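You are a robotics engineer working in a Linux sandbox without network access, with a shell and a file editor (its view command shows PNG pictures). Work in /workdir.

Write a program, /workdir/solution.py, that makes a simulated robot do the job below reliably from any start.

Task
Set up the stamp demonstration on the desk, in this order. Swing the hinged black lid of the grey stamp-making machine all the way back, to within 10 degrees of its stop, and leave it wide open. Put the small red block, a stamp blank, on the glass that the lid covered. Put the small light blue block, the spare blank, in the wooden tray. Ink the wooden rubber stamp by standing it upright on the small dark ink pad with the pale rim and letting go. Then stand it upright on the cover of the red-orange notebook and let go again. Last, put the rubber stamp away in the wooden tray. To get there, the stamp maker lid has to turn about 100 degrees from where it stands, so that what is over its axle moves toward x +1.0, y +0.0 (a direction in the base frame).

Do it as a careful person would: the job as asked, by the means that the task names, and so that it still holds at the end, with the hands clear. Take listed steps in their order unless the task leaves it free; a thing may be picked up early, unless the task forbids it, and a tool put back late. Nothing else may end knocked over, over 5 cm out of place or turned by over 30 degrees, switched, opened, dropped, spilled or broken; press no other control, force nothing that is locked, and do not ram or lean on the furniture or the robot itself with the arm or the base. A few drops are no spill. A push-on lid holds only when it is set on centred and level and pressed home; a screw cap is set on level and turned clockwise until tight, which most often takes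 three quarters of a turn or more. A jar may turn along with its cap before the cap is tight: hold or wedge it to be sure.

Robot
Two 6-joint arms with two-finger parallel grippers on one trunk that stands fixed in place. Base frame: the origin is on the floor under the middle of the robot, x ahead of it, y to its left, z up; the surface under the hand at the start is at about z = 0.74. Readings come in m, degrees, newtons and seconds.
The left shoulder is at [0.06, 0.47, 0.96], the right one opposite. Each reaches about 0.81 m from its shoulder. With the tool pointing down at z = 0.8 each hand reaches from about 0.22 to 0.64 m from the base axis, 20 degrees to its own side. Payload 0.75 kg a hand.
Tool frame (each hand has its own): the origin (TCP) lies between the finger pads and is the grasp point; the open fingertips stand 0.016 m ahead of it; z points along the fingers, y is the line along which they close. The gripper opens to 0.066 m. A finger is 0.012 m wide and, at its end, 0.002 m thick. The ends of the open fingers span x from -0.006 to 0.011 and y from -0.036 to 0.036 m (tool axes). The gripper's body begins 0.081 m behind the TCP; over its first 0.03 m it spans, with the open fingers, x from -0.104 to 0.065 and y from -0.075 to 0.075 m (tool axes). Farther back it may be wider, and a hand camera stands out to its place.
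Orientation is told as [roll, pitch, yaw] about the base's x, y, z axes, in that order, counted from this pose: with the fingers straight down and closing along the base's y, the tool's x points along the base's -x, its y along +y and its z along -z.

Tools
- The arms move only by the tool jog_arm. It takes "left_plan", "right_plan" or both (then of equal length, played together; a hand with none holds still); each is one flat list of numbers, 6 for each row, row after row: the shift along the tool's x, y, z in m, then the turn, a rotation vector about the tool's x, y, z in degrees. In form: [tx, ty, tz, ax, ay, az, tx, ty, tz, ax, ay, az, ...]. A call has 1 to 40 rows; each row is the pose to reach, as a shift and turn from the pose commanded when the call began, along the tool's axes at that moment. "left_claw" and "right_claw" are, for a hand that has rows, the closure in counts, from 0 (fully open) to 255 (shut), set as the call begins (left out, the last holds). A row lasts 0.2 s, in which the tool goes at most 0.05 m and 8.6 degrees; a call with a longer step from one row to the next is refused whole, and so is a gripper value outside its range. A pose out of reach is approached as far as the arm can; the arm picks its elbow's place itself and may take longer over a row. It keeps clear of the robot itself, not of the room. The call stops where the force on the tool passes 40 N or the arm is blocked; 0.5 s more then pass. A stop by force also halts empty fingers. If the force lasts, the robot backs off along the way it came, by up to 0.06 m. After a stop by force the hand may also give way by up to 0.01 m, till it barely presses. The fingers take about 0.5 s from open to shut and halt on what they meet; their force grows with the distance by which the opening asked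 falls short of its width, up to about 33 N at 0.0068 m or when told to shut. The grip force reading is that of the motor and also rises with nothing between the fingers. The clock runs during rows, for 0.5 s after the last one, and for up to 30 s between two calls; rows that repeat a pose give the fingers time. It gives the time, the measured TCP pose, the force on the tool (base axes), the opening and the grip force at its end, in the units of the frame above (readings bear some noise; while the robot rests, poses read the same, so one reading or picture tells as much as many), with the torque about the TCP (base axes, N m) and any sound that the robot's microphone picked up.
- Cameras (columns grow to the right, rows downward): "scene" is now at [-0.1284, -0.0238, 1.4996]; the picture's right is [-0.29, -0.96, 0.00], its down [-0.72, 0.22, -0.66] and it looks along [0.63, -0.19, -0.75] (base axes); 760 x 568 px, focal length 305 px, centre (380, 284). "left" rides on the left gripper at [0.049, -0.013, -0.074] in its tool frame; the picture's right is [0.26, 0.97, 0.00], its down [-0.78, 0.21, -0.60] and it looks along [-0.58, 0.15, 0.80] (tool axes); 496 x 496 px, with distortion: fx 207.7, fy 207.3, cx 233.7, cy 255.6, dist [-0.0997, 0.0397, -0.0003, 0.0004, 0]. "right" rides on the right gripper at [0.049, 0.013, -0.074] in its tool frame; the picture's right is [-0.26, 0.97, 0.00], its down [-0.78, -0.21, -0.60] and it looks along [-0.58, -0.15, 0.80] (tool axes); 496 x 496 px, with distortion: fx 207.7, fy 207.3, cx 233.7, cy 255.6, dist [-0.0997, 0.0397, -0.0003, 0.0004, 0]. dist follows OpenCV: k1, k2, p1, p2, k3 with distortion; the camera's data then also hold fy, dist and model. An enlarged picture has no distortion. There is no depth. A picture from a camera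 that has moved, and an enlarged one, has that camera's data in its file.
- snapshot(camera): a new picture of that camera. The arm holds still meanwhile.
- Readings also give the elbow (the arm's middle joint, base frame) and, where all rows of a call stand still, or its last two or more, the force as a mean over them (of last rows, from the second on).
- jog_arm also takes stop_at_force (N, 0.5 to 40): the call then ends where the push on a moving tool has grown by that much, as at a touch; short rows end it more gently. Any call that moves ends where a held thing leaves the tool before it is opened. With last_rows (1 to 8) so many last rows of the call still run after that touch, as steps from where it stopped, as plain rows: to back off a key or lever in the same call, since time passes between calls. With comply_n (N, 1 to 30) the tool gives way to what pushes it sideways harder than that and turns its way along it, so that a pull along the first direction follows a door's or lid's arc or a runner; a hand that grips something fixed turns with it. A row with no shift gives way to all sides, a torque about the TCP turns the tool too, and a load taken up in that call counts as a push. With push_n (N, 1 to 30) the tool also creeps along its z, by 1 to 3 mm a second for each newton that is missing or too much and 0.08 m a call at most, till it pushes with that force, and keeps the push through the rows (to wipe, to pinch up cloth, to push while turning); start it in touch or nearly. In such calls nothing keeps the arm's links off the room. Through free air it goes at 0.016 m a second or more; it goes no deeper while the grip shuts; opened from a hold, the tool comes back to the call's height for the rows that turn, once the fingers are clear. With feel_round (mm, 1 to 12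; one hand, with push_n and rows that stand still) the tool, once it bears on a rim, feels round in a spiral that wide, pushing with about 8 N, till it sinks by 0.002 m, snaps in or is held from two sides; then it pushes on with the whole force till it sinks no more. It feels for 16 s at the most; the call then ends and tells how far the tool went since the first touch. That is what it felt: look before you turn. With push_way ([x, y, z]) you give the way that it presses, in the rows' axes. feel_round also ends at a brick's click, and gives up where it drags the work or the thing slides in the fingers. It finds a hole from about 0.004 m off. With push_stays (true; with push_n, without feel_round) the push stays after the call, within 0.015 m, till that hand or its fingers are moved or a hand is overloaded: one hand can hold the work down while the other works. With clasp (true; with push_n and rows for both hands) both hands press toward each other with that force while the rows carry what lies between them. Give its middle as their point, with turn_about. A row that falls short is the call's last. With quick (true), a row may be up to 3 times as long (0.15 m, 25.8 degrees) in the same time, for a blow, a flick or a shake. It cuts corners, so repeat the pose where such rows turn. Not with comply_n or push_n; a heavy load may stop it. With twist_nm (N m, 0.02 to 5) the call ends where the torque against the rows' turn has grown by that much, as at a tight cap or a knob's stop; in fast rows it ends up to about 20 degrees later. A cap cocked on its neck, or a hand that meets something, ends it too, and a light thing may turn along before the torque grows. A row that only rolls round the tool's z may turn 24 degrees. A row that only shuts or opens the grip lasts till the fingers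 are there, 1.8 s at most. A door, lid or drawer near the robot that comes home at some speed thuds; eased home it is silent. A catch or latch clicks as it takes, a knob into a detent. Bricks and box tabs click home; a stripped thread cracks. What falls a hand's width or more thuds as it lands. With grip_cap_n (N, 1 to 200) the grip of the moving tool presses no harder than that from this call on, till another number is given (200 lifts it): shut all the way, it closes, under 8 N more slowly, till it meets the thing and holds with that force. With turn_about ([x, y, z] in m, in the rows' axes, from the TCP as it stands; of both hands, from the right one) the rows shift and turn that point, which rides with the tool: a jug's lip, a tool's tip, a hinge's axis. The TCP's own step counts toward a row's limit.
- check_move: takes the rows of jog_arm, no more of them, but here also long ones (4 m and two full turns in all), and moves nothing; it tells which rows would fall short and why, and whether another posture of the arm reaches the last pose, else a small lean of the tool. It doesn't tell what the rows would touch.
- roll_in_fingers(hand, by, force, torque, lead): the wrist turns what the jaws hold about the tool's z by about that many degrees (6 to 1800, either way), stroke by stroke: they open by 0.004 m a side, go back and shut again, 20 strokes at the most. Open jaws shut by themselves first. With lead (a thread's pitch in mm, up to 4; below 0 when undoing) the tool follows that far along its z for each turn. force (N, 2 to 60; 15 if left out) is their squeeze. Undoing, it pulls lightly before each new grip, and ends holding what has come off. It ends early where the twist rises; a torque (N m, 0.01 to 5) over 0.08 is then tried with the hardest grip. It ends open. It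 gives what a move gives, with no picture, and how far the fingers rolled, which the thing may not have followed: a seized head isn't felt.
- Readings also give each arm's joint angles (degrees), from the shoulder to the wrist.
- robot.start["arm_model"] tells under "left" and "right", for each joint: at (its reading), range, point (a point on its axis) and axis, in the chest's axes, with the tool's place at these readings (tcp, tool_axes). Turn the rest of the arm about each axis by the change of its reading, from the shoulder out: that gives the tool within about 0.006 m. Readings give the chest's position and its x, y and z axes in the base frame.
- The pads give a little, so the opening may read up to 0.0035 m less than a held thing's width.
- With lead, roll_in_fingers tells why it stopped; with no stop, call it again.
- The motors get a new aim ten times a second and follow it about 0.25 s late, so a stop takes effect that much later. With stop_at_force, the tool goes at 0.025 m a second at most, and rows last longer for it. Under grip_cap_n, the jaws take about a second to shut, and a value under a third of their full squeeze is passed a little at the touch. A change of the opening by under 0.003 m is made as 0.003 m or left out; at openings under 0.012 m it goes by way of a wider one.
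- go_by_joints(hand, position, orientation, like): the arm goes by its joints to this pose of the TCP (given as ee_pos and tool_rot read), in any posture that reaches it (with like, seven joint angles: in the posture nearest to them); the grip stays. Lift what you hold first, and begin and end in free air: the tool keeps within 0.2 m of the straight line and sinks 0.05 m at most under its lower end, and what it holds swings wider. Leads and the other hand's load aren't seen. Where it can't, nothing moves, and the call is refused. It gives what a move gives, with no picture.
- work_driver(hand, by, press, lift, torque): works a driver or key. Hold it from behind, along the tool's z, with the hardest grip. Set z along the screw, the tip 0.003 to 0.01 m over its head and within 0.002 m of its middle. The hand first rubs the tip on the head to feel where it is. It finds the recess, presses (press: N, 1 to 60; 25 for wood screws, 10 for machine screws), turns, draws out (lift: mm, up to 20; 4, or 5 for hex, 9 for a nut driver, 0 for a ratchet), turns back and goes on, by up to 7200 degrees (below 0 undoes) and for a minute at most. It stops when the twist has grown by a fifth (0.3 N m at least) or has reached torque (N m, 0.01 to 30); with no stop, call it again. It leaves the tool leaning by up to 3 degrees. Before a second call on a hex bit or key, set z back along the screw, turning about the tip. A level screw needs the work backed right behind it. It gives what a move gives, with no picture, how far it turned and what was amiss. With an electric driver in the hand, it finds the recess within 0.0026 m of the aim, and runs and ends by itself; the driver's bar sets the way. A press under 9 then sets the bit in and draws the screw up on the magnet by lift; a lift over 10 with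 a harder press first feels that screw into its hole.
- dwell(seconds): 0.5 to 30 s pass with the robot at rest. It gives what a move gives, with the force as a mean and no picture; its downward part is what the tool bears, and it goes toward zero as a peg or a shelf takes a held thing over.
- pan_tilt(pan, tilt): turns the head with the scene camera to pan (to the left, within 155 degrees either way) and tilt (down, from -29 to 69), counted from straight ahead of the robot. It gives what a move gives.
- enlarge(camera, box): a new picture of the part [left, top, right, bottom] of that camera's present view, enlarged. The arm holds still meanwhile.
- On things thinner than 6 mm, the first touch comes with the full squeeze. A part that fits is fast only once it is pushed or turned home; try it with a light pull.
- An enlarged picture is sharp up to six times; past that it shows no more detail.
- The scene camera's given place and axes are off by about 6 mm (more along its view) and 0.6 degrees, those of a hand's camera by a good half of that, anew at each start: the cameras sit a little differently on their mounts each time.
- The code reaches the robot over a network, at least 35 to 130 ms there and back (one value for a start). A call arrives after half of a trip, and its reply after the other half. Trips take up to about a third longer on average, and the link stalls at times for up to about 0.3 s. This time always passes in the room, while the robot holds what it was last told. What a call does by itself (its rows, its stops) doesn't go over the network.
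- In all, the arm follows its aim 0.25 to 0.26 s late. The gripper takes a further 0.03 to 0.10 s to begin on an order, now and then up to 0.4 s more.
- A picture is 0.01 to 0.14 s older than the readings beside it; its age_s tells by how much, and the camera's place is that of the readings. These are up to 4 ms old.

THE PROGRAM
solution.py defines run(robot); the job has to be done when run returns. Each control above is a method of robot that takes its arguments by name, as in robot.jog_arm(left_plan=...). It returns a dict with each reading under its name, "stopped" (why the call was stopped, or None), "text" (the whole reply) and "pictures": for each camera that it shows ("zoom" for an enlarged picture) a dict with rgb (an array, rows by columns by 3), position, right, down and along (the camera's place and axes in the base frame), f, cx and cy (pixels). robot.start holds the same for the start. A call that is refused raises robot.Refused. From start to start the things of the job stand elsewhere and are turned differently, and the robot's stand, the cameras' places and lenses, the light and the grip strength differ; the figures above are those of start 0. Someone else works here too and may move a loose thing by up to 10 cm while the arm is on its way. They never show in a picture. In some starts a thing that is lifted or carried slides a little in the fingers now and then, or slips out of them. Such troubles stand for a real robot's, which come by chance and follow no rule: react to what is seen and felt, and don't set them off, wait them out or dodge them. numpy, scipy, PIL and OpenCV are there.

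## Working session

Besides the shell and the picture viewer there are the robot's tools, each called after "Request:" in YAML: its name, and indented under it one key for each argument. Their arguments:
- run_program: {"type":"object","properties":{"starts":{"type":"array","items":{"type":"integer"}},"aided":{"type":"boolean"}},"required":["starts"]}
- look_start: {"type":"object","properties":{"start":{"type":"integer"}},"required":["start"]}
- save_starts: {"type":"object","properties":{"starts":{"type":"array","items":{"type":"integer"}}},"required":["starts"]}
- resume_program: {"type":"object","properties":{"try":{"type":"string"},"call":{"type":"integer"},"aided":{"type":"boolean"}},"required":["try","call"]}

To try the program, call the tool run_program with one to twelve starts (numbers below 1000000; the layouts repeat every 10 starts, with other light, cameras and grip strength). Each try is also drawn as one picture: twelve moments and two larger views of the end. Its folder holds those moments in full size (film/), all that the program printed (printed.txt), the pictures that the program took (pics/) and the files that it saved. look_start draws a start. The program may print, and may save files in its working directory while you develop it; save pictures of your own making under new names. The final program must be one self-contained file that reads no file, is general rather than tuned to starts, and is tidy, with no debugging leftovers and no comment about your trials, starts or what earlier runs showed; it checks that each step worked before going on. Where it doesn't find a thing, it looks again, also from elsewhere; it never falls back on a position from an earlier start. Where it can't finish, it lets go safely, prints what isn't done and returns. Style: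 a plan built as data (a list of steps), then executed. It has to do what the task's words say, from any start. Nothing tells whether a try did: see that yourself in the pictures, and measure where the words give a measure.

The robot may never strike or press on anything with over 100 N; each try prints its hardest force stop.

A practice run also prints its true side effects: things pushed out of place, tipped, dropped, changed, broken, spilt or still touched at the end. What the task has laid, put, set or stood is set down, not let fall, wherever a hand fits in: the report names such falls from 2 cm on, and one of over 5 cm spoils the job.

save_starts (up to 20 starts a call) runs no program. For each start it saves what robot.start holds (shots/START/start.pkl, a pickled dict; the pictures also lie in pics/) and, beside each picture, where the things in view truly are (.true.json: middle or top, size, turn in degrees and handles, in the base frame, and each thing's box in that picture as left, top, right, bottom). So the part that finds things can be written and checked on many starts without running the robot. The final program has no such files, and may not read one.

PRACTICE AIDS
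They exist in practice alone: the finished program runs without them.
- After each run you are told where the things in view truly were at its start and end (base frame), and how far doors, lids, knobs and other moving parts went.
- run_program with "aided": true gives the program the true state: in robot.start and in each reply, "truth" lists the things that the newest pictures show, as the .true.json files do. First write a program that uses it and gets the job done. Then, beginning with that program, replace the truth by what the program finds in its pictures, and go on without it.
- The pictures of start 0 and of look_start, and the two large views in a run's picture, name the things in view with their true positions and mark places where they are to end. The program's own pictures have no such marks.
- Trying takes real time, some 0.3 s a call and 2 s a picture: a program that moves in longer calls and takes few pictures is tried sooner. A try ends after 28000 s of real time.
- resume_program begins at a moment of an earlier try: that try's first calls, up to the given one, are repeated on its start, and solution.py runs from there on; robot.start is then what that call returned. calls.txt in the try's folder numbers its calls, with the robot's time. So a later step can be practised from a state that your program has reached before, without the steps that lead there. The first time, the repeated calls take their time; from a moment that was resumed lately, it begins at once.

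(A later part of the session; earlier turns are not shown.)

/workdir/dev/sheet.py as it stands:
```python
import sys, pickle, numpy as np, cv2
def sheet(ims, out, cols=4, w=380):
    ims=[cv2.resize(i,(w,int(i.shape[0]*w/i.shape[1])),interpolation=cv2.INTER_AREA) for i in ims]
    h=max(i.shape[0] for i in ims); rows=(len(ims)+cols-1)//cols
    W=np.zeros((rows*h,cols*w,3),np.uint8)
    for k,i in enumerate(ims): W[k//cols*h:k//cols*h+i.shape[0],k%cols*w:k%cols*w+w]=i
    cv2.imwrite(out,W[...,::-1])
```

```bash
cd /workdir; cat src/d_planner.py src/e_motion.py dev/aided_world.py
```

```text
# ----------------------------------------------------------------------------- planning

HOVER = 0.07
GRIP_OPENINGS = (0.066, 0.054)


def spheres(pose, balls):
    centres = carry(pose, balls[:, :3])
    return centres, np.broadcast_to(balls[:, 3], centres.shape[:-1])


def least_gap(solids, centres, radii):
    return np.min([(solid.gap_to(centres) - radii).min(-1) for solid in solids], axis=0)


def arm_gap(side, joints, opening, solids, sag=0.0):
    """How far forearm, hand and fingers stay from the solids, for each posture."""
    elbow, tool = links(side, joints)
    hand = spheres(moved(tool, -sag * UP), np.vstack([finger_balls(opening), HAND_BALLS]))
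    return np.minimum(least_gap(solids, *hand), least_gap(solids, *spheres(elbow, FOREARM_BALLS)))


def tightness(gap, least, ample):
    """The cost of a gap: 0 from ample on, infinite below least."""
    return np.where(gap < least, np.inf, 3 * np.clip((ample - gap) / (ample - least), 0, None) ** 2)


def way_out(tool):
    """The direction in which the hand comes to a thing on the desk and leaves it."""
    return unit(UP - 0.5 * tool[..., :3, 2])


def visit_cost(side, tools, opening, solids, floors):
    """The cost of coming down to each tool pose: strain on the arm and nearness to things."""
    stages = np.stack([moved(tools, way_out(tools) * back) for back in (0, HOVER / 3, HOVER)])
    joints = joints_for(side, stages)
    cost = strain(joints).max(0)
    free = np.isfinite(cost)
    if free.any():
        around = arm_gap(side, joints[:, free], opening, solids).min(0)
        below = arm_gap(side, joints[0, free], opening, floors)
        cost[free] += tightness(around, 0.003, 0.022) + tightness(below, 0.002, 0.008)
    return cost


@dataclass
class Grip:
    """A way to take a thing: the hand, its pose in the thing's frame, and its opening."""
    side: str
    grasp: np.ndarray
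    opening: float
    cost: float


def grips_for(world, name, side, pose):
    """The ways in which a hand can take the thing at that pose, the best first."""
    grasps, costs = map(np.array, zip(*THINGS[name].grasps))
    solids, floors = world.obstacles(name, pose)
    tools = pose @ grasps
    options = np.array([costs + visit_cost(side, tools, opening, solids, floors) + 0.8 * rank
                        for rank, opening in enumerate(GRIP_OPENINGS)])
    best, opening = options.min(0), options.argmin(0)
    return [Grip(side, grasps[i], GRIP_OPENINGS[opening[i]], best[i])
            for i in np.argsort(best) if np.isfinite(best[i])]


def release_opening(name):
    return THINGS[name].width + 0.018


def best_landing(world, name, grips, spots):
    """(cost, grip, spot) of the cheapest way to set the thing on one of the (pose, cost) spots."""
    best = (np.inf, None, None)
    if not grips or not spots:
        return best
    side = grips[0].side
    poses, spot_costs = map(np.array, zip(*spots))
    tools = poses[None] @ np.array([grip.grasp for grip in grips])[:, None]
    base = np.array([grip.cost for grip in grips])[:, None] + spot_costs
    bound = (base + strain(joints_for(side, tools))).ravel()
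    solids, floors = world.obstacles(name, poses[0])
    for batch in np.array_split(np.argsort(bound), len(bound) // 400 + 1):
        if bound[batch[0]] >= best[0]:
            break
        g, s = np.unravel_index(batch, base.shape)
        cost = base[g, s] + visit_cost(side, tools[g, s], release_opening(name), solids, floors)
        i = cost.argmin()
        if cost[i] < best[0]:
            best = (cost[i], grips[g[i]], poses[s[i]])
    return best


def route(side, start, goal, opening, solids, load=None):
    """Postures from start to goal that pass over the solids, no higher than they need to."""
    def raised(joints, lift, draw):
        return np.clip(joints + [0, -lift - draw / 2, draw, 0, lift - draw / 2, 0],
                       np.minimum(JOINT_LOW + 3, joints), np.maximum(JOINT_HIGH - 3, joints))

    def gaps(joints):
        gap = arm_gap(side, joints, opening, solids, sag=0.012)
        if load is not None:
            tool = moved(links(side, joints)[1], -0.012 * UP)
            gap = np.minimum(gap, least_gap(solids, *spheres(tool, load)))
        return gap

    vias = [(0, 0), (5, 0), (11, 0), (18, 0), (28, 0), (40, 0), (6, 25), (16, 25), (28, 25)]
    least = min(0.008, gaps(np.array([start, goal])).min() - 0.003)
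    best_cost, best = np.inf, None
    for first, second in itertools.product(vias, repeat=2):
        knots = np.array([start, raised(start, *first), raised(goal, *second), goal])
        legs = np.abs(np.diff(knots, axis=0)).max(1)
        length = np.linalg.norm(np.diff(knots, axis=0)[:, :3], axis=1).sum() / 40
        if length >= best_cost:
            continue
        path = np.vstack([np.linspace(a, b, int(leg / 2.5) + 2)[1:]
                          for a, b, leg in zip(knots, knots[1:], legs)])
        gap = gaps(path)
        cost = length + 4 * np.mean(tightness(gap, least, 0.03)) + tightness(gap.min(), least, 0.03)
        if cost < best_cost:
            best_cost, best = cost, path
    if best is None:
        raise Trouble(f"no clear way for the {side} arm")
    return best


def footprint(name, pose):
    """The corners of the thing's lowest solid, seen from above."""
    return THINGS[name].solids[0].at(pose).corners()[:, :2]


def fit_within(name, pose, half):
    """How far the thing at that pose stays inside a rectangle around the origin."""
    return float((half - np.abs(footprint(name, pose))).min())


def spots_within(name, frame, half, offsets, turns, least, ample):
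    """(pose, cost) for standing the thing within a rectangle; the middle is liked best."""
    spots = []
    for (x, y), angle in itertools.product(offsets, turns):
        pose = shift(x, y) @ turn("z", angle)
        cost = tightness(fit_within(name, pose, half), least, ample) + np.hypot(x, y) / 0.1
        if np.isfinite(cost):
            spots.append((frame @ pose, float(cost)))
    return spots


def glass_spots(world, name):
    return spots_within(name, world.pose("stamp maker") @ GLASS, GLASS_HALF,
                        [(0, 0)], range(0, 360, 10), 0.005, 0.018)


def pad_spots(world, name):
    return spots_within(name, world.pose("ink pad") @ shift(z=PAD_TOP), np.array([0.0425, 0.03]),
                        [(0, 0)], range(0, 360, 5), 0.003, 0.0105)


def cover_spots(world, name):
    offsets = itertools.product((-0.01, 0, 0.01), (-0.03, -0.015, 0, 0.015, 0.03))
    return spots_within(name, world.pose("notebook") @ shift(z=COVER_TOP), COVER,
                        list(offsets), range(0, 360, 15), 0.005, 0.014)


def tray_spots(world, name):
    """The first thing goes to one end of the tray, which leaves room for the second."""
    places = (-0.05, -0.04, 0.04, 0.05) if name == "blue blank" else np.arange(-0.05, 0.051, 0.01)
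    spots = spots_within(name, world.pose("tray") @ shift(z=TRAY_FLOOR), TRAY_INSIDE,
                         [(x, 0) for x in places], range(0, 360, 15), 0.005, 0.018)
    return spaced(world, name, spots, 0.008, 0.03, beside="tray")


def spaced(world, name, spots, least, ample, beside=None):
    """The spots, priced by their nearness to other things."""
    solids = [ROBOT_BOARD] + world.solids(name, beside)
    gaps = least_gap(solids, *spheres(np.array([pose for pose, _ in spots]), THINGS[name].balls))
    return [(pose, cost + extra) for (pose, cost), extra in zip(spots, tightness(gaps, least, ample))
            if np.isfinite(extra)]


def relay_spots(world, name, side):
    """Free spots on the desk from which the given hand can take the thing over."""
    spots = []
    for x, y in itertools.product(np.arange(0.26, 0.43, 0.025), np.arange(-0.2, 0.201, 0.025)):
        far = np.hypot(*(SHOULDERS[side][:2, 3] - (x, y)))
        cost = (max(far - 0.52, 0) / 0.07) ** 2 + (max(0.29 - x, 0) / 0.04) ** 2
        if far < 0.68:
            spots += [(shift(x, y, DESK) @ turn("z", angle), cost) for angle in range(0, 360, 30)]
    return sorted(spaced(world, name, spots, 0.015, 0.05), key=lambda spot: spot[1])[:360]


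# ----------------------------------------------------------------------------- moving

class Arm:
    """One arm.  It takes true tool poses and commands the readings that go with them."""

    def __init__(self, robot, world, side):
        self.robot, self.world, self.side = robot, world, side
        self.commanded = world.read_tool(side)
        self.opening = FULL_GAP

    @property
    def tool(self):
        return self.world.tool(self.side)

    @property
    def gap(self):
        return self.world.readings[f"{self.side}_finger_gap"]

    def play(self, readings, **options):
        """Command these tool readings, a row each; False if the arm was stopped."""
        for first in range(0, len(readings), 40):
            part = readings[first:first + 40]
            steps = np.array([step_between(self.commanded, pose) for pose in part])
            rows = np.c_[steps[:, :3], np.degrees(steps[:, 3:])].ravel().tolist()
            reply = self.robot.jog_arm(**{f"{self.side}_plan": rows}, **options)
            self.world.readings = reply
            self.commanded = self.world.read_tool(self.side) if reply["stopped"] else part[-1]
            self.trace(reply)
            if reply["stopped"]:
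                return False
        return True

    def follow(self, tools, pace, rest=1, **options):
        """Go through the true tool poses, with rows at most pace apart."""
        rows, last = [], self.commanded
        goals = [self.world.reading_for(self.side, tool) for tool in tools]
        for goal, beyond in zip(goals, goals[1:] + [None]):
            if beyond is None or len(line(last, beyond, pace)) > 1:
                rows += line(last, goal, pace)
                last = goal
        return self.play(rows + [last] * rest, **options)

    def travel(self, goal, pace=0.035):
        """Go round whatever is in the way to a tool pose in free air."""
        held = self.world.held_by(self.side)
        load = None
        if held:
            balls = THINGS[held].balls
            load = np.c_[carry(invert(self.tool) @ self.world.pose(held), balls[:, :3]), balls[:, 3]]
        solids = [DESK_SOLID, ROBOT_BOARD] + self.world.solids(held)
        start, end = joints_for(self.side, np.array([self.tool, goal]))
        if not np.isfinite(strain(end)):
            raise Trouble(f"out of the {self.side} arm's reach")
        path = route(self.side, start, end, self.gap, solids, load)
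        if not self.follow(list(links(self.side, path)[1]), pace):
            raise Trouble(f"the {self.side} arm was stopped on its way")

    def reach(self, goal, pace=0.012, tolerance=0.002, tries=2):
        """Go straight to a near tool pose and take up what the soft joints leave."""
        aim = self.world.reading_for(self.side, goal)
        free = self.play(line(self.commanded, aim, pace) + [aim])
        for _ in range(tries):
            miss = step_between(self.world.read_tool(self.side), aim)
            if not free or np.linalg.norm(miss[:3]) < tolerance or np.linalg.norm(miss[:3]) > 0.03:
                break
            free = self.play(line(self.commanded, self.commanded @ nudge(miss), pace))
        return free

    def slide(self, vector, pace=0.012):
        """Shift the commanded pose."""
        return self.play(line(self.commanded, moved(self.commanded, vector), pace))

    def open_to(self, opening, rows=2, **options):
        claw = int(round(255 * np.clip(1 - opening / FULL_GAP, 0, 1)))
        self.play([self.commanded] * rows, **{f"{self.side}_claw": claw}, **options)

    def park(self):
        """Wait high up and to the side, out of the other arm's way and the head's view."""
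        self.travel(moved(SHOULDERS[self.side], (0.26, 0, 0.14)) @ POINTING_DOWN)

    def trace(self, reply):  # DEV
        miss = step_between(self.commanded, self.world.read_tool(self.side))  # DEV
        print(f"      {self.side[0]} t={reply['time']} p={np.round(self.tool[:3, 3], 3)} lag={np.round(self.commanded[:3, :3] @ miss[:3] * 1000, 1)} {np.degrees(np.linalg.norm(miss[3:])):.1f} F={reply[self.side + '_ft_force']} gap={self.gap} q={np.round(joints_for(self.side, self.tool))}", reply['stopped'] or '', *[f'{k}: {v}' for k, v in reply.items() if 'sound' in k or 'hear' in k or 'short' in k])  # DEV

import pickle, time, builtins
_f=open('log.txt','w')
def print(*a): builtins.print(*a,file=_f,flush=True)
NAMES={'finished work tray':'tray','rubber stamp':'rubber stamp','ink pad':'ink pad','pocket notebook':'notebook'}
class World:
    def __init__(s, robot):
        s.robot=robot; s.readings=robot.start; s.poses={}; s.held={}; s.lid=0.0; s.log=[]; s.all={}
        s.take(robot.start)
    def take(s,r):
        blanks=[t for t in r['truth'] if 'blank' in t['name']]
        for t in r['truth']:
            n=NAMES.get(t['name'])
            if t['name']=='stamp maker lid':
                s.poses['stamp maker']=shift(t['pivot'][0]-0.093,t['pivot'][1],DESK); s.lid=t['now']
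            if 'blank' in t['name']:
                if 'blue blank' not in s.poses: n='red blank' if t is blanks[0] else 'blue blank'
                elif len(blanks)==2: n='red blank' if t is blanks[0] else 'blue blank'
                else: n=min(('red blank','blue blank'),key=lambda k:np.linalg.norm(s.pose(k)[:3,3]-t['centre']))
            if n:
                s.poses[n]=shift(*t['centre'][:2],t['foot_top_z'][0])@turn('z',t['yaw']); s.all[n]=t
    def read_tool(s,side):
        T=shift(*s.readings[side+'_ee_pos']); T[:3,:3]=Rotation.from_euler('xyz',s.readings[side+'_tool_rot'],degrees=True).as_matrix()
        return T@POINTING_DOWN
    def tool(s,side): return s.read_tool(side)
    def reading_for(s,side,T): return T
    def held_by(s,side): return next((n for n,(h,_) in s.held.items() if h==side),None)
    def pose(s,n): return s.tool(s.held[n][0])@s.held[n][1] if n in s.held else s.poses[n]
    def solids(s,*but):
        out=[x.at(s.pose(n)) for n in s.poses if n not in but for x in THINGS[n].solids]
        return out+[x.at(s.pose('stamp maker')@HINGE@turn('y',s.lid)@invert(HINGE)) for x in LID_SOLIDS]
    def obstacles(s,name,pose):
        solids=[DESK_SOLID,ROBOT_BOARD]+s.solids(name)
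        low=[x.corners()[:,2].max()<pose[2,3]+0.004 for x in solids]
        return [x for x,l in zip(solids,low) if not l],[x for x,l in zip(solids,low) if l]
    def snap(s,cam,tag,box=None):
        r=s.robot.enlarge(camera=cam,box=box) if box else s.robot.snapshot(camera=cam)
        s.take(r)
        s.log.append(dict(cam=cam,tag=tag,pic=r['pictures']['zoom' if box else cam],truth=r.get('truth'),all=dict(s.all),lid=s.lid,held=dict(s.held),poses=dict(s.poses),read={k:v for k,v in s.readings.items() if k not in('pictures','text','truth')}))
        print('    snap',len(s.log)-1,cam,tag,[(n,s.all[n]['centre'],s.all[n]['yaw'],s.all[n]['tilt'],s.all[n]['foot_top_z'][0]) for n in s.all if n in tag], s.lid if 'lid' in tag else '')
    def zoom(s,p,half,tag=''):
        c=s.robot.start['pictures']['scene']; d=np.asarray(p)-c['position']
        z=d@c['along']; u=c['cx']+c['f']*d@c['right']/z; v=c['cy']+c['f']*d@c['down']/z; w=c['f']*half/z
        s.snap('scene',tag,[int(max(0,u-w*1.33)),int(max(0,v-w)),int(min(760,u+w*1.33)),int(min(568,v+w))])

def facing(side,x,y,z,pitch=0,spin=0):
    d=np.array([x,y])-SHOULDERS[side][:2,3]
    return shift(x,y,z)@turn('z',np.degrees(np.arctan2(d[1],d[0]))+spin)@turn('y',-pitch)@POINTING_DOWN
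def bar_tool(w,angle,back=0.0):
    m=w.pose('stamp maker'); bar=m@HINGE@turn('y',angle)@invert(HINGE)@LID_BAR
    T=m@turn('z',5+angle*0.15)@turn('y',90+20)@turn('z',-90)
    T[:3,3]=bar[:3,3]; return T@shift(z=-0.002-back)
def open_lid(w,arms):
    a=arms['right']; a.open_to(0.036)
    a.travel(moved(bar_tool(w,0,0.06),0.02*UP)); a.reach(bar_tool(w,0,0.05)); w.snap('right','lid pre')
    a.reach(bar_tool(w,0)); a.open_to(0,grip_cap_n=15)
    a.follow([bar_tool(w,t) for t in range(3,104,3)],0.012); w.snap('right','lid top')
    a.open_to(0.06,grip_cap_n=200); a.slide(-0.07*a.tool[:3,2]+0.015*UP); w.snap('right','lid left')
    w.lid=100
def move(w,arms,name,spots_of,label):
    for hop in range(3):
        t0=time.time()
        grips={s:grips_for(w,name,s,w.pose(name)) for s in arms}
        plans=[best_landing(w,name,grips[s][:150],spots_of(w,name)) for s in arms]
        cost,grip,spot=min(plans,key=lambda p:p[0]); final=cost<4.5
        print(name,label,'direct',[round(float(p[0]),2) for p in plans],'grip',[round(g[0].cost,2) if g else None for g in grips.values()])
        if not final:
            c2=min([best_landing(w,name,grips[s][:100],relay_spots(w,name,o)) for s,o in (('left','right'),('right','left')) if grips[s] and (not grips[o] or grips[o][0].cost>grips[s][0].cost)],key=lambda p:p[0])
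            if hop>0 and np.isfinite(cost): final=True
            else: cost,grip,spot=c2
        print('  plan',grip.side,'final' if final else 'relay',round(cost,2),grip.opening,np.round(spot[:3,3],3),'%.1fs'%(time.time()-t0))
        a=arms[grip.side]
        for o in arms.values():
            if o is not a and abs(o.tool[1,3])<0.44: o.park()
        a.open_to(grip.opening)
        for k in range(3):
            P=w.pose(name); T=P@grip.grasp; a.travel(moved(T,way_out(T)*HOVER)); w.snap(a.side,name+' hover')
            if distance(P,w.pose(name))<0.01: break
            print('MOVED',name); grip=best_landing(w,name,grips_for(w,name,a.side,w.pose(name))[:150],spots_of(w,name) if final else [(spot,0)])[1]
        T=w.pose(name)@grip.grasp
        a.reach(moved(T,way_out(T)*0.025),tries=0); w.snap(a.side,name+' near')
        a.reach(T); w.snap(a.side,name+' at')
        a.open_to(0); w.held[name]=(a.side,invert(a.tool)@w.pose(name)); w.snap(a.side,name+' shut')
        a.slide(0.06*UP); w.snap(a.side,name+' lifted')
        if a.gap<0.015: print('LOST'); del w.held[name]; w.zoom(w.pose(name)[:3,3],0.15,name+' lost'); return False
        g=[Grip(a.side,invert(w.held[name][1]),0,0)]
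        for k in range(2):
            c,_,sp=best_landing(w,name,g,spots_of(w,name) if final else [(spot,0)])
            T=sp@g[0].grasp
            if k==0 or distance(sp,spot)>0.02: a.travel(moved(T,way_out(T)*0.055),0.025); w.snap(a.side,name+' over '+label*final)
            spot=sp
        if a.gap<0.015: print('LOST'); del w.held[name]; w.zoom(w.pose(name)[:3,3],0.15,name+' lost'); return False
        a.reach(moved(T,UP*0.015),tries=1); w.snap(a.side,name+' low '+label*final)
        for k in range(4):
            z=a.tool[2,3]; a.slide(-UP*(0.014 if k==0 else 0.004),0.005); print('   down',round((z-a.tool[2,3])*1000,1),'left',round((a.tool[2,3]-T[2,3])*1000,1))
        w.snap(a.side,name+' down '+label*final)
        del w.held[name]; a.open_to(release_opening(name))
        a.slide(way_out(a.tool)*0.085); w.snap(a.side,name+' after '+label*final)
        if final: return True
def run(robot):
    w=World(robot); arms={s:Arm(robot,w,s) for s in SHOULDERS}
    try:
        for a in arms.values():
            if abs(a.tool[1,3])<0.44: a.park()
        w.zoom((0.47,-0.3,0.76),0.21,'survey'); w.zoom((0.44,0.08,0.76),0.21,'survey')
        for s,views in (('right',[(0.44,-0.33,0.97,0,0),(0.33,-0.1,0.96,0,-30)]),('left',[(0.36,0.1,0.96,0,0),(0.33,-0.02,0.95,15,-20)])):
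            for v in views: arms[s].travel(facing(s,*v)); w.snap(s,'survey')
            arms[s].park()
        open_lid(w,arms)
        for n,f,l in (('red blank',glass_spots,'glass'),('blue blank',tray_spots,'tray'),('rubber stamp',pad_spots,'ink pad'),('rubber stamp',cover_spots,'notebook'),('rubber stamp',tray_spots,'tray')):
            if not move(w,arms,n,f,l): break
        for a in arms.values():
            if abs(a.tool[1,3])<0.44: a.park()
        w.zoom((0.55,-0.15,0.87),0.21,'end lid'); w.zoom(w.pose('tray')[:3,3],0.12,'end')
    finally:
        pickle.dump(w.log,open('log.pkl','wb'))
```

```bash
cd /workdir; cat dev/replay.py dev/show.py; cat runs/005_start0/log.txt | head -150; cat start0/pics/000_scene.json | head -50
```

```text
import sys,pickle,json,time; sys.path.insert(0,'/workdir/dev')
from sheet import sheet
exec(''.join(open('/workdir/src/'+f).read() for f in ('a_geometry.py','b_things.py','c_vision.py','c_world.py')))
np.set_printoptions(linewidth=200,suppress=True)
def start_of(run):
    from PIL import Image
    s=int(run.split('start')[1]); d=f'/workdir/runs/{run}/pics/'
    return pickle.load(open(f'/workdir/shots/{s}/start.pkl','rb')),s
def truths(s):
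    T=json.load(open(f'/workdir/shots/{s%10}/pics/000_scene.true.json'))['things']; out={}
    N={'finished work tray':'tray','rubber stamp':'rubber stamp','ink pad':'ink pad','pocket notebook':'notebook'}
    for t in T:
        n=N.get(t['name'])
        if 'blank' in t['name']: n='blue blank' if 'red blank' in out else 'red blank'
        if t['name']=='stamp maker lid': out['stamp maker']=shift(t['pivot'][0]-0.093,t['pivot'][1],DESK)
        if n: out[n]=shift(*t['centre'][:2],DESK)@turn('z',t['yaw'])
    return out
def draw(w,v,pic,tag):
    im=np.clip(View(pic).straighten(pic['rgb'].astype('f4'),pic),0,255).astype('u1') if False else None
    if 'dist' in pic:
        u=View(pic); u.centre=u.centre-25; u.valid=np.ones((496,496),'f4'); im=np.clip(u.straighten(pic['rgb'].astype('f4'),pic),0,255).astype('u1')
    else: im=pic['rgb'].copy()
    for name,exp,fit,screen in w.notes:
        if fit is None: continue
        P=exp@nudge(fit.step); o=Outline.of(v,P,w.patches(name.split(' (')[0]),screen)
        col=(0,255,0) if fit.support>0.55 and fit.surprise<30 else (255,0,255)
        for q in v.pixels(carry(P,o.points)): cv2.circle(im,(int(q[0]+.5),int(q[1]+.5)),1,col,-1)
    cv2.putText(im,tag,(5,im.shape[0]-10),0,0.6,(255,255,0),2)
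    return im
def err(A,B):
    y=np.degrees(np.arctan2(A[1,0],A[0,0])-np.arctan2(B[1,0],B[0,0]))
    return np.round(np.r_[(A[:3,3]-B[:3,3])*1000,(y+90)%180-90],1)
if __name__=='__main__':
  ims=[]
  for run in sys.argv[2:]:
    st,s=start_of(run); w=World(type('R',(),{'start':st})); T=truths(s); print('=====',run)
    L=pickle.load(open(f'/workdir/runs/{run}/log.pkl','rb'))
    for i,l in enumerate(L):
        if 'lifted' in l['tag'] or 'shut' in l['tag']: break
        if 'lid top' in l['tag']: w.lid=97
        if 'lid left' in l['tag']: w.lid=l['lid']
        w.readings=l['read']; v=View(l['pic']); w.notes=[]; t0=time.time()
        f=w.observe(l['cam'],v)
        print(i,l['cam'][0],l['tag'][:14],'%.1fs'%(time.time()-t0),' '.join(f"{n[:4]}{'*' if '(' in n else ''}:"+('-' if x is None else f'{x.support:.2f}/{x.share:.1f}/{x.surprise:.0f}') for n,e,x,_ in w.notes))
        if l['cam']!='scene': print('      joints',np.round(np.degrees(w.state[w.slot[l['cam']+' joints']]),1),'play',np.round(w.state[w.slot[l['cam']+' play']]*np.r_[[1000]*3,[57.3]*3],1),'mount',np.round(w.state[w.slot[l['cam']]]*np.r_[[1000]*3,[57.3]*3],1))
        if str(i) in sys.argv[1].split(','): ims.append(draw(w,v,l['pic'],f"{s} {i} {l['tag']}"))
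    print({n[:4]:err(w.poses[n],T[n]).tolist() for n in w.poses})
  if ims: sheet(ims,'/workdir/tmp/a.png',3,520)
import sys; sys.path.insert(0,'/workdir/dev')
from sheet import *
ims=[]
for a in sys.argv[2:]:
    run,idx=a.split(':'); L=pickle.load(open(f'/workdir/runs/{run}/log.pkl','rb'))
    for i in idx.split(','):
        im=L[int(i)]['pic']['rgb'].copy(); cv2.putText(im,f"{run[4:]} {i} {L[int(i)]['tag']}",(5,im.shape[0]-10),0,0.6,(255,255,0),2); ims.append(im)
c=int(sys.argv[1]); sheet(ims,'/workdir/tmp/a.png',c,min(500,1500//c))
      r t=2.4 p=[ 0.321 -0.472  1.096] lag=[ 1.1 -2.1 -4.2] 1.1 F=[12.9, 0.6, 7.4] gap=0.0659 q=[ -1. -18. 102.   0.  97.  -1.] 
    snap 0 scene survey [] 
    snap 1 scene survey [] 
      r t=5.8 p=[ 0.437 -0.332  0.971] lag=[-2.6 -2.1  0.9] 0.5 F=[-12.7, -5.0, -2.9] gap=0.0659 q=[20. 10. 94.  0. 76. -0.] 
    snap 2 right survey [] 
      r t=9.4 p=[ 0.331 -0.102  0.961] lag=[ 0.8 -2.3  0.7] 0.2 F=[-9.3, -15.3, -3.9] gap=0.0659 q=[54. 21. 81. -0. 79. 30.] 
    snap 3 right survey [] 
      r t=14.1 p=[ 0.324 -0.468  1.096] lag=[ 4.1  2.2 -3.5] 0.8 F=[11.0, 0.5, 4.4] gap=0.0659 q=[  0. -17. 101.   1.  97.   0.] 
      l t=19.1 p=[0.358 0.104 0.957] lag=[-1.5  4.4 -2.8] 1.2 F=[-11.9, 15.6, -4.1] gap=0.0659 q=[-51.  25.  75.   1.  81.  -0.] 
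    snap 4 left survey [] 
      l t=22.1 p=[ 0.33  -0.014  0.946] lag=[-0.1  6.4 -4.3] 1.5 F=[-11.3, 19.9, -2.3] gap=0.0659 q=[-59.  33.  65.  -5.  70.  23.] 
    snap 5 left survey [] 
      l t=27.8 p=[0.325 0.47  1.099] lag=[ 4.9 -0.5 -1.3] 0.7 F=[13.8, -1.5, 6.8] gap=0.0659 q=[ -0. -17. 101.   0.  97.   0.] 
      r t=29.0 p=[ 0.321 -0.468  1.095] lag=[ 1.3  1.5 -4.6] 0.9 F=[7.9, -0.8, 2.9] gap=0.0359 q=[ -0. -18. 102.   1.  97.  -0.] 
      r t=36.4 p=[ 0.431 -0.133  0.916] lag=[4.2 1.7 5.6] 0.8 F=[-0.6, -0.6, 4.2] gap=0.0359 q=[  60.   24.  116. -104.   53.   49.] 
      r t=37.8 p=[ 0.436 -0.135  0.889] lag=[-0.  -0.7  2.6] 0.3 F=[-6.9, -9.6, 5.1] gap=0.0359 q=[  59.   28.  116. -107.   53.   52.] 
      r t=38.6 p=[ 0.436 -0.134  0.887] lag=[-0.  -0.8  2.7] 0.6 F=[-7.8, -9.3, 5.7] gap=0.0359 q=[  59.   28.  116. -107.   53.   53.] 
    snap 6 right lid pre [] -0.0
      r t=40.6 p=[ 0.482 -0.131  0.871] lag=[-0.6 -0.7  1.6] 0.2 F=[-8.0, -8.5, 5.5] gap=0.0359 q=[  54.   34.  109. -111.   50.   53.] 
      r t=43.0 p=[ 0.483 -0.13   0.871] lag=[-0.1 -0.1  1.1] 0.4 F=[-8.0, -8.1, 4.0] gap=0.0101 q=[  54.   34.  108. -112.   50.   53.] 
      r t=50.6 p=[ 0.672 -0.124  1.064] lag=[-5.3  6.8 -4.7] 1.4 F=[-19.8, -9.5, -2.7] gap=0.0101 q=[ 33.  35.  62. -37.  18. -49.] 
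    snap 7 right lid top [] 98.2
      r t=53.0 p=[ 0.67  -0.122  1.081] lag=[-7.8  9.2 11.4] 1.4 F=[-2.7, -0.6, 5.3] gap=0.0599 q=[ 33.  34.  61. -38.  18. -48.] 
      r t=55.1 p=[ 0.621 -0.153  1.087] lag=[  5.2   1.9 -20.7] 1.9 F=[17.7, 10.3, -1.6] gap=0.0606 q=[ 33.  22.  79. -46.  17. -41.] 
    snap 8 right lid left [] 88.0
red blank glass direct [inf, 3.09] grip [None, np.float64(1.57)]
  plan right final 3.09 0.054 [ 0.579 -0.13   0.832] 0.2s
      r t=56.6 p=[ 0.621 -0.153  1.087] lag=[  4.7   2.  -20.7] 1.9 F=[15.4, 9.7, -1.0] gap=0.0545 q=[ 33.  22.  79. -47.  17. -40.] 
      r t=62.7 p=[ 0.454 -0.305  0.84 ] lag=[ 5.  -0.1  5.4] 1.0 F=[-0.1, 0.2, 4.0] gap=0.0545 q=[ 33.  15. 129. -90.  23. -73.] 
    snap 9 right red blank hover [('red blank', [0.465, -0.306, 0.759], 7.0, 0, 0.74)] 
      r t=64.4 p=[ 0.459 -0.306  0.794] lag=[-0.5 -0.2  3.2] 0.5 F=[-8.0, -4.6, 7.3] gap=0.0545 q=[  32.   24.  128. -108.   22.  -55.] 
    snap 10 right red blank near [('red blank', [0.465, -0.306, 0.759], 7.0, 0, 0.74)] 
      r t=66.0 p=[ 0.47  -0.303  0.787] lag=[ 0. -0.  0.] 0.0 F=[-9.0, -3.6, 10.0] gap=0.0543 q=[  32.   27.  127. -116.   24.  -48.] stopped in row 4 (right hand): the force on the tool passed its limit at 40 N (the readings are from after the stop); the commanded pose is now the measured one
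    snap 11 right red blank at [('red blank', [0.467, -0.306, 0.759], 8.0, 1, 0.74)] 
      r t=68.0 p=[ 0.471 -0.304  0.792] lag=[ 1.5 -0.3  5.1] 0.6 F=[0.3, 0.4, 3.3] gap=0.0 q=[  32.   26.  127. -116.   24.  -49.] 
    snap 12 right red blank shut [('red blank', [0.467, -0.307, 0.759], 8.0, 0, 0.74)] 
      r t=69.9 p=[ 0.467 -0.306  0.838] lag=[-3.  -2.6 -9. ] 1.3 F=[5.0, 1.2, -8.1] gap=0.0 q=[ 32.  17. 127. -92.  22. -74.] 
    snap 13 right red blank lifted [('red blank', [0.466, -0.307, 0.759], 8.0, 0, 0.74)] 
LOST
    snap 14 scene red blank lost [('red blank', [0.466, -0.307, 0.759], 8.0, 0, 0.74)] 
      r t=78.7 p=[ 0.334 -0.479  1.079] lag=[-0.3  0.4 -6.1] 1.2 F=[2.4, 0.9, -8.0] gap=0.0 q=[  2. -16. 103.  -5.  93.  -4.] 
      r t=79.9 p=[ 0.319 -0.469  1.095] lag=[-1.3  0.6 -5.3] 1.1 F=[1.8, 0.6, -7.3] gap=0.0 q=[ -0. -18. 102.   0.  97.  -0.] 
    snap 15 scene end lid [] 88.0
    snap 16 scene end [] 
{"position": [-0.1284, -0.0238, 1.4996], "right": [-0.2902, -0.957, 0.0], "down": [-0.718, 0.2177, -0.6611], "along": [0.6327, -0.1918, -0.7503], "f": 305.3, "cx": 380.0, "cy": 284.0, "age_s": 0.035}
```

View /workdir/start0/pics/000_scene.png

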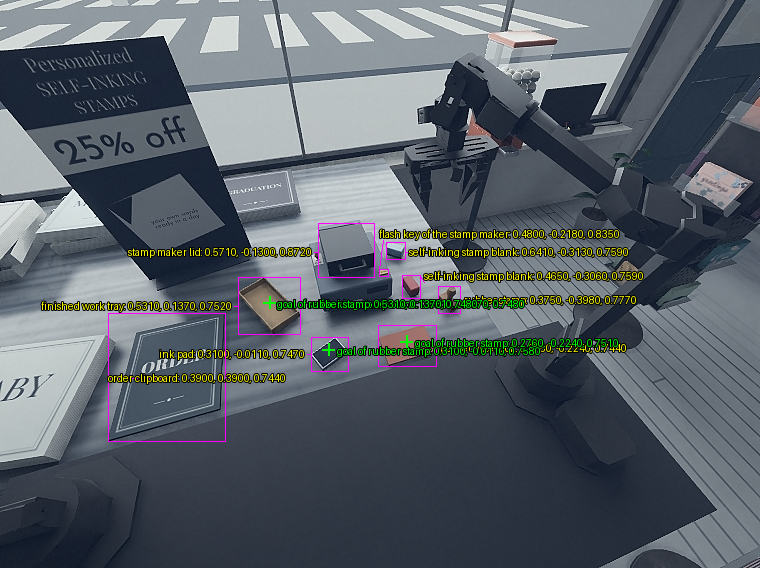

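View /workdir/tmp/a.png

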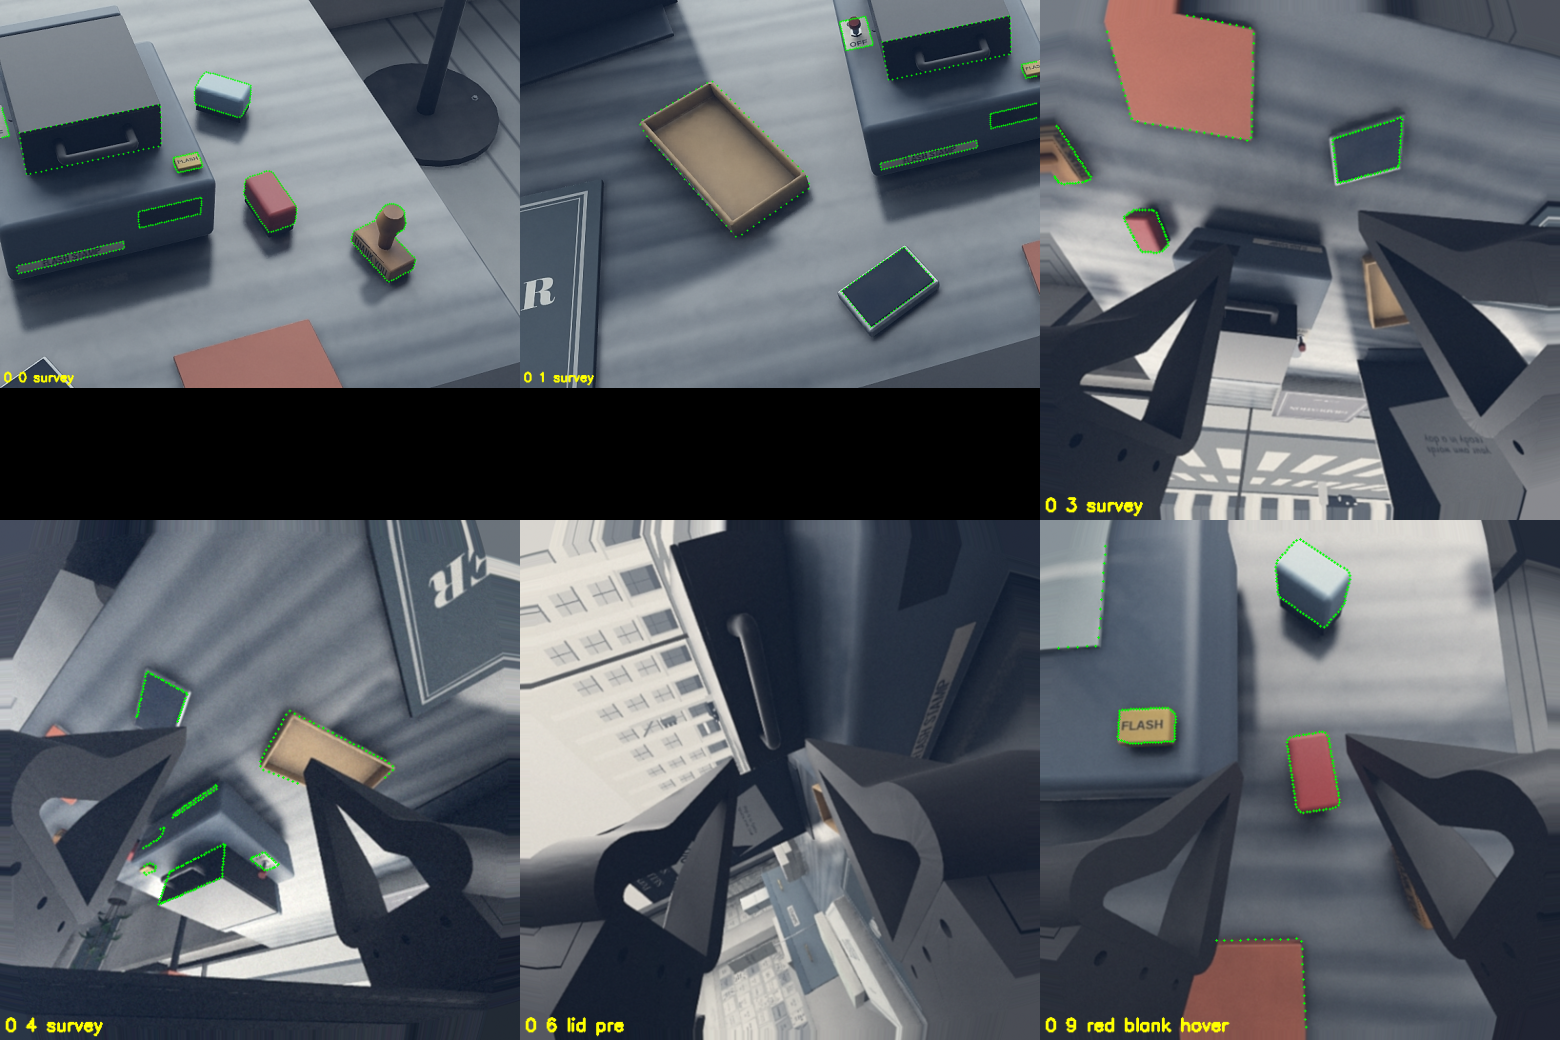

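```bash
cd /workdir; python3 dev/show.py 3 005_start0:15,7,8,10,11,13; cat runs/005_start9/log.txt | grep -n snap; cat dev/sheet.py
```

```text
2:    snap 0 scene survey [] 
3:    snap 1 scene survey [] 
5:    snap 2 right survey [] 
7:    snap 3 right survey [] 
10:    snap 4 left survey [] 
12:    snap 5 left survey [] 
18:    snap 6 right lid pre [] -0.0
23:    snap 7 right lid top [] 98.0
26:    snap 8 right lid left [] 87.1
32:    snap 9 right red blank hover [('red blank', [0.481, -0.236, 0.759], -134.0, 0, 0.74)] 
34:    snap 10 right red blank near [('red blank', [0.481, -0.236, 0.759], -134.0, 0, 0.74)] 
37:    snap 11 right red blank at [('red blank', [0.481, -0.236, 0.759], -134.0, 0, 0.74)] 
39:    snap 12 right red blank shut [('red blank', [0.476, -0.233, 0.759], -126.0, 1, 0.74)] 
41:    snap 13 right red blank lifted [('red blank', [0.47, -0.236, 0.799], -126.0, 3, 0.778)] 
import sys, pickle, numpy as np, cv2
def sheet(ims, out, cols=4, w=380):
    ims=[cv2.resize(i,(w,int(i.shape[0]*w/i.shape[1])),interpolation=cv2.INTER_AREA) for i in ims]
    h=max(i.shape[0] for i in ims); rows=(len(ims)+cols-1)//cols
    W=np.zeros((rows*h,cols*w,3),np.uint8)
    for k,i in enumerate(ims): W[k//cols*h:k//cols*h+i.shape[0],k%cols*w:k%cols*w+w]=i
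    cv2.imwrite(out,W[...,::-1])
```

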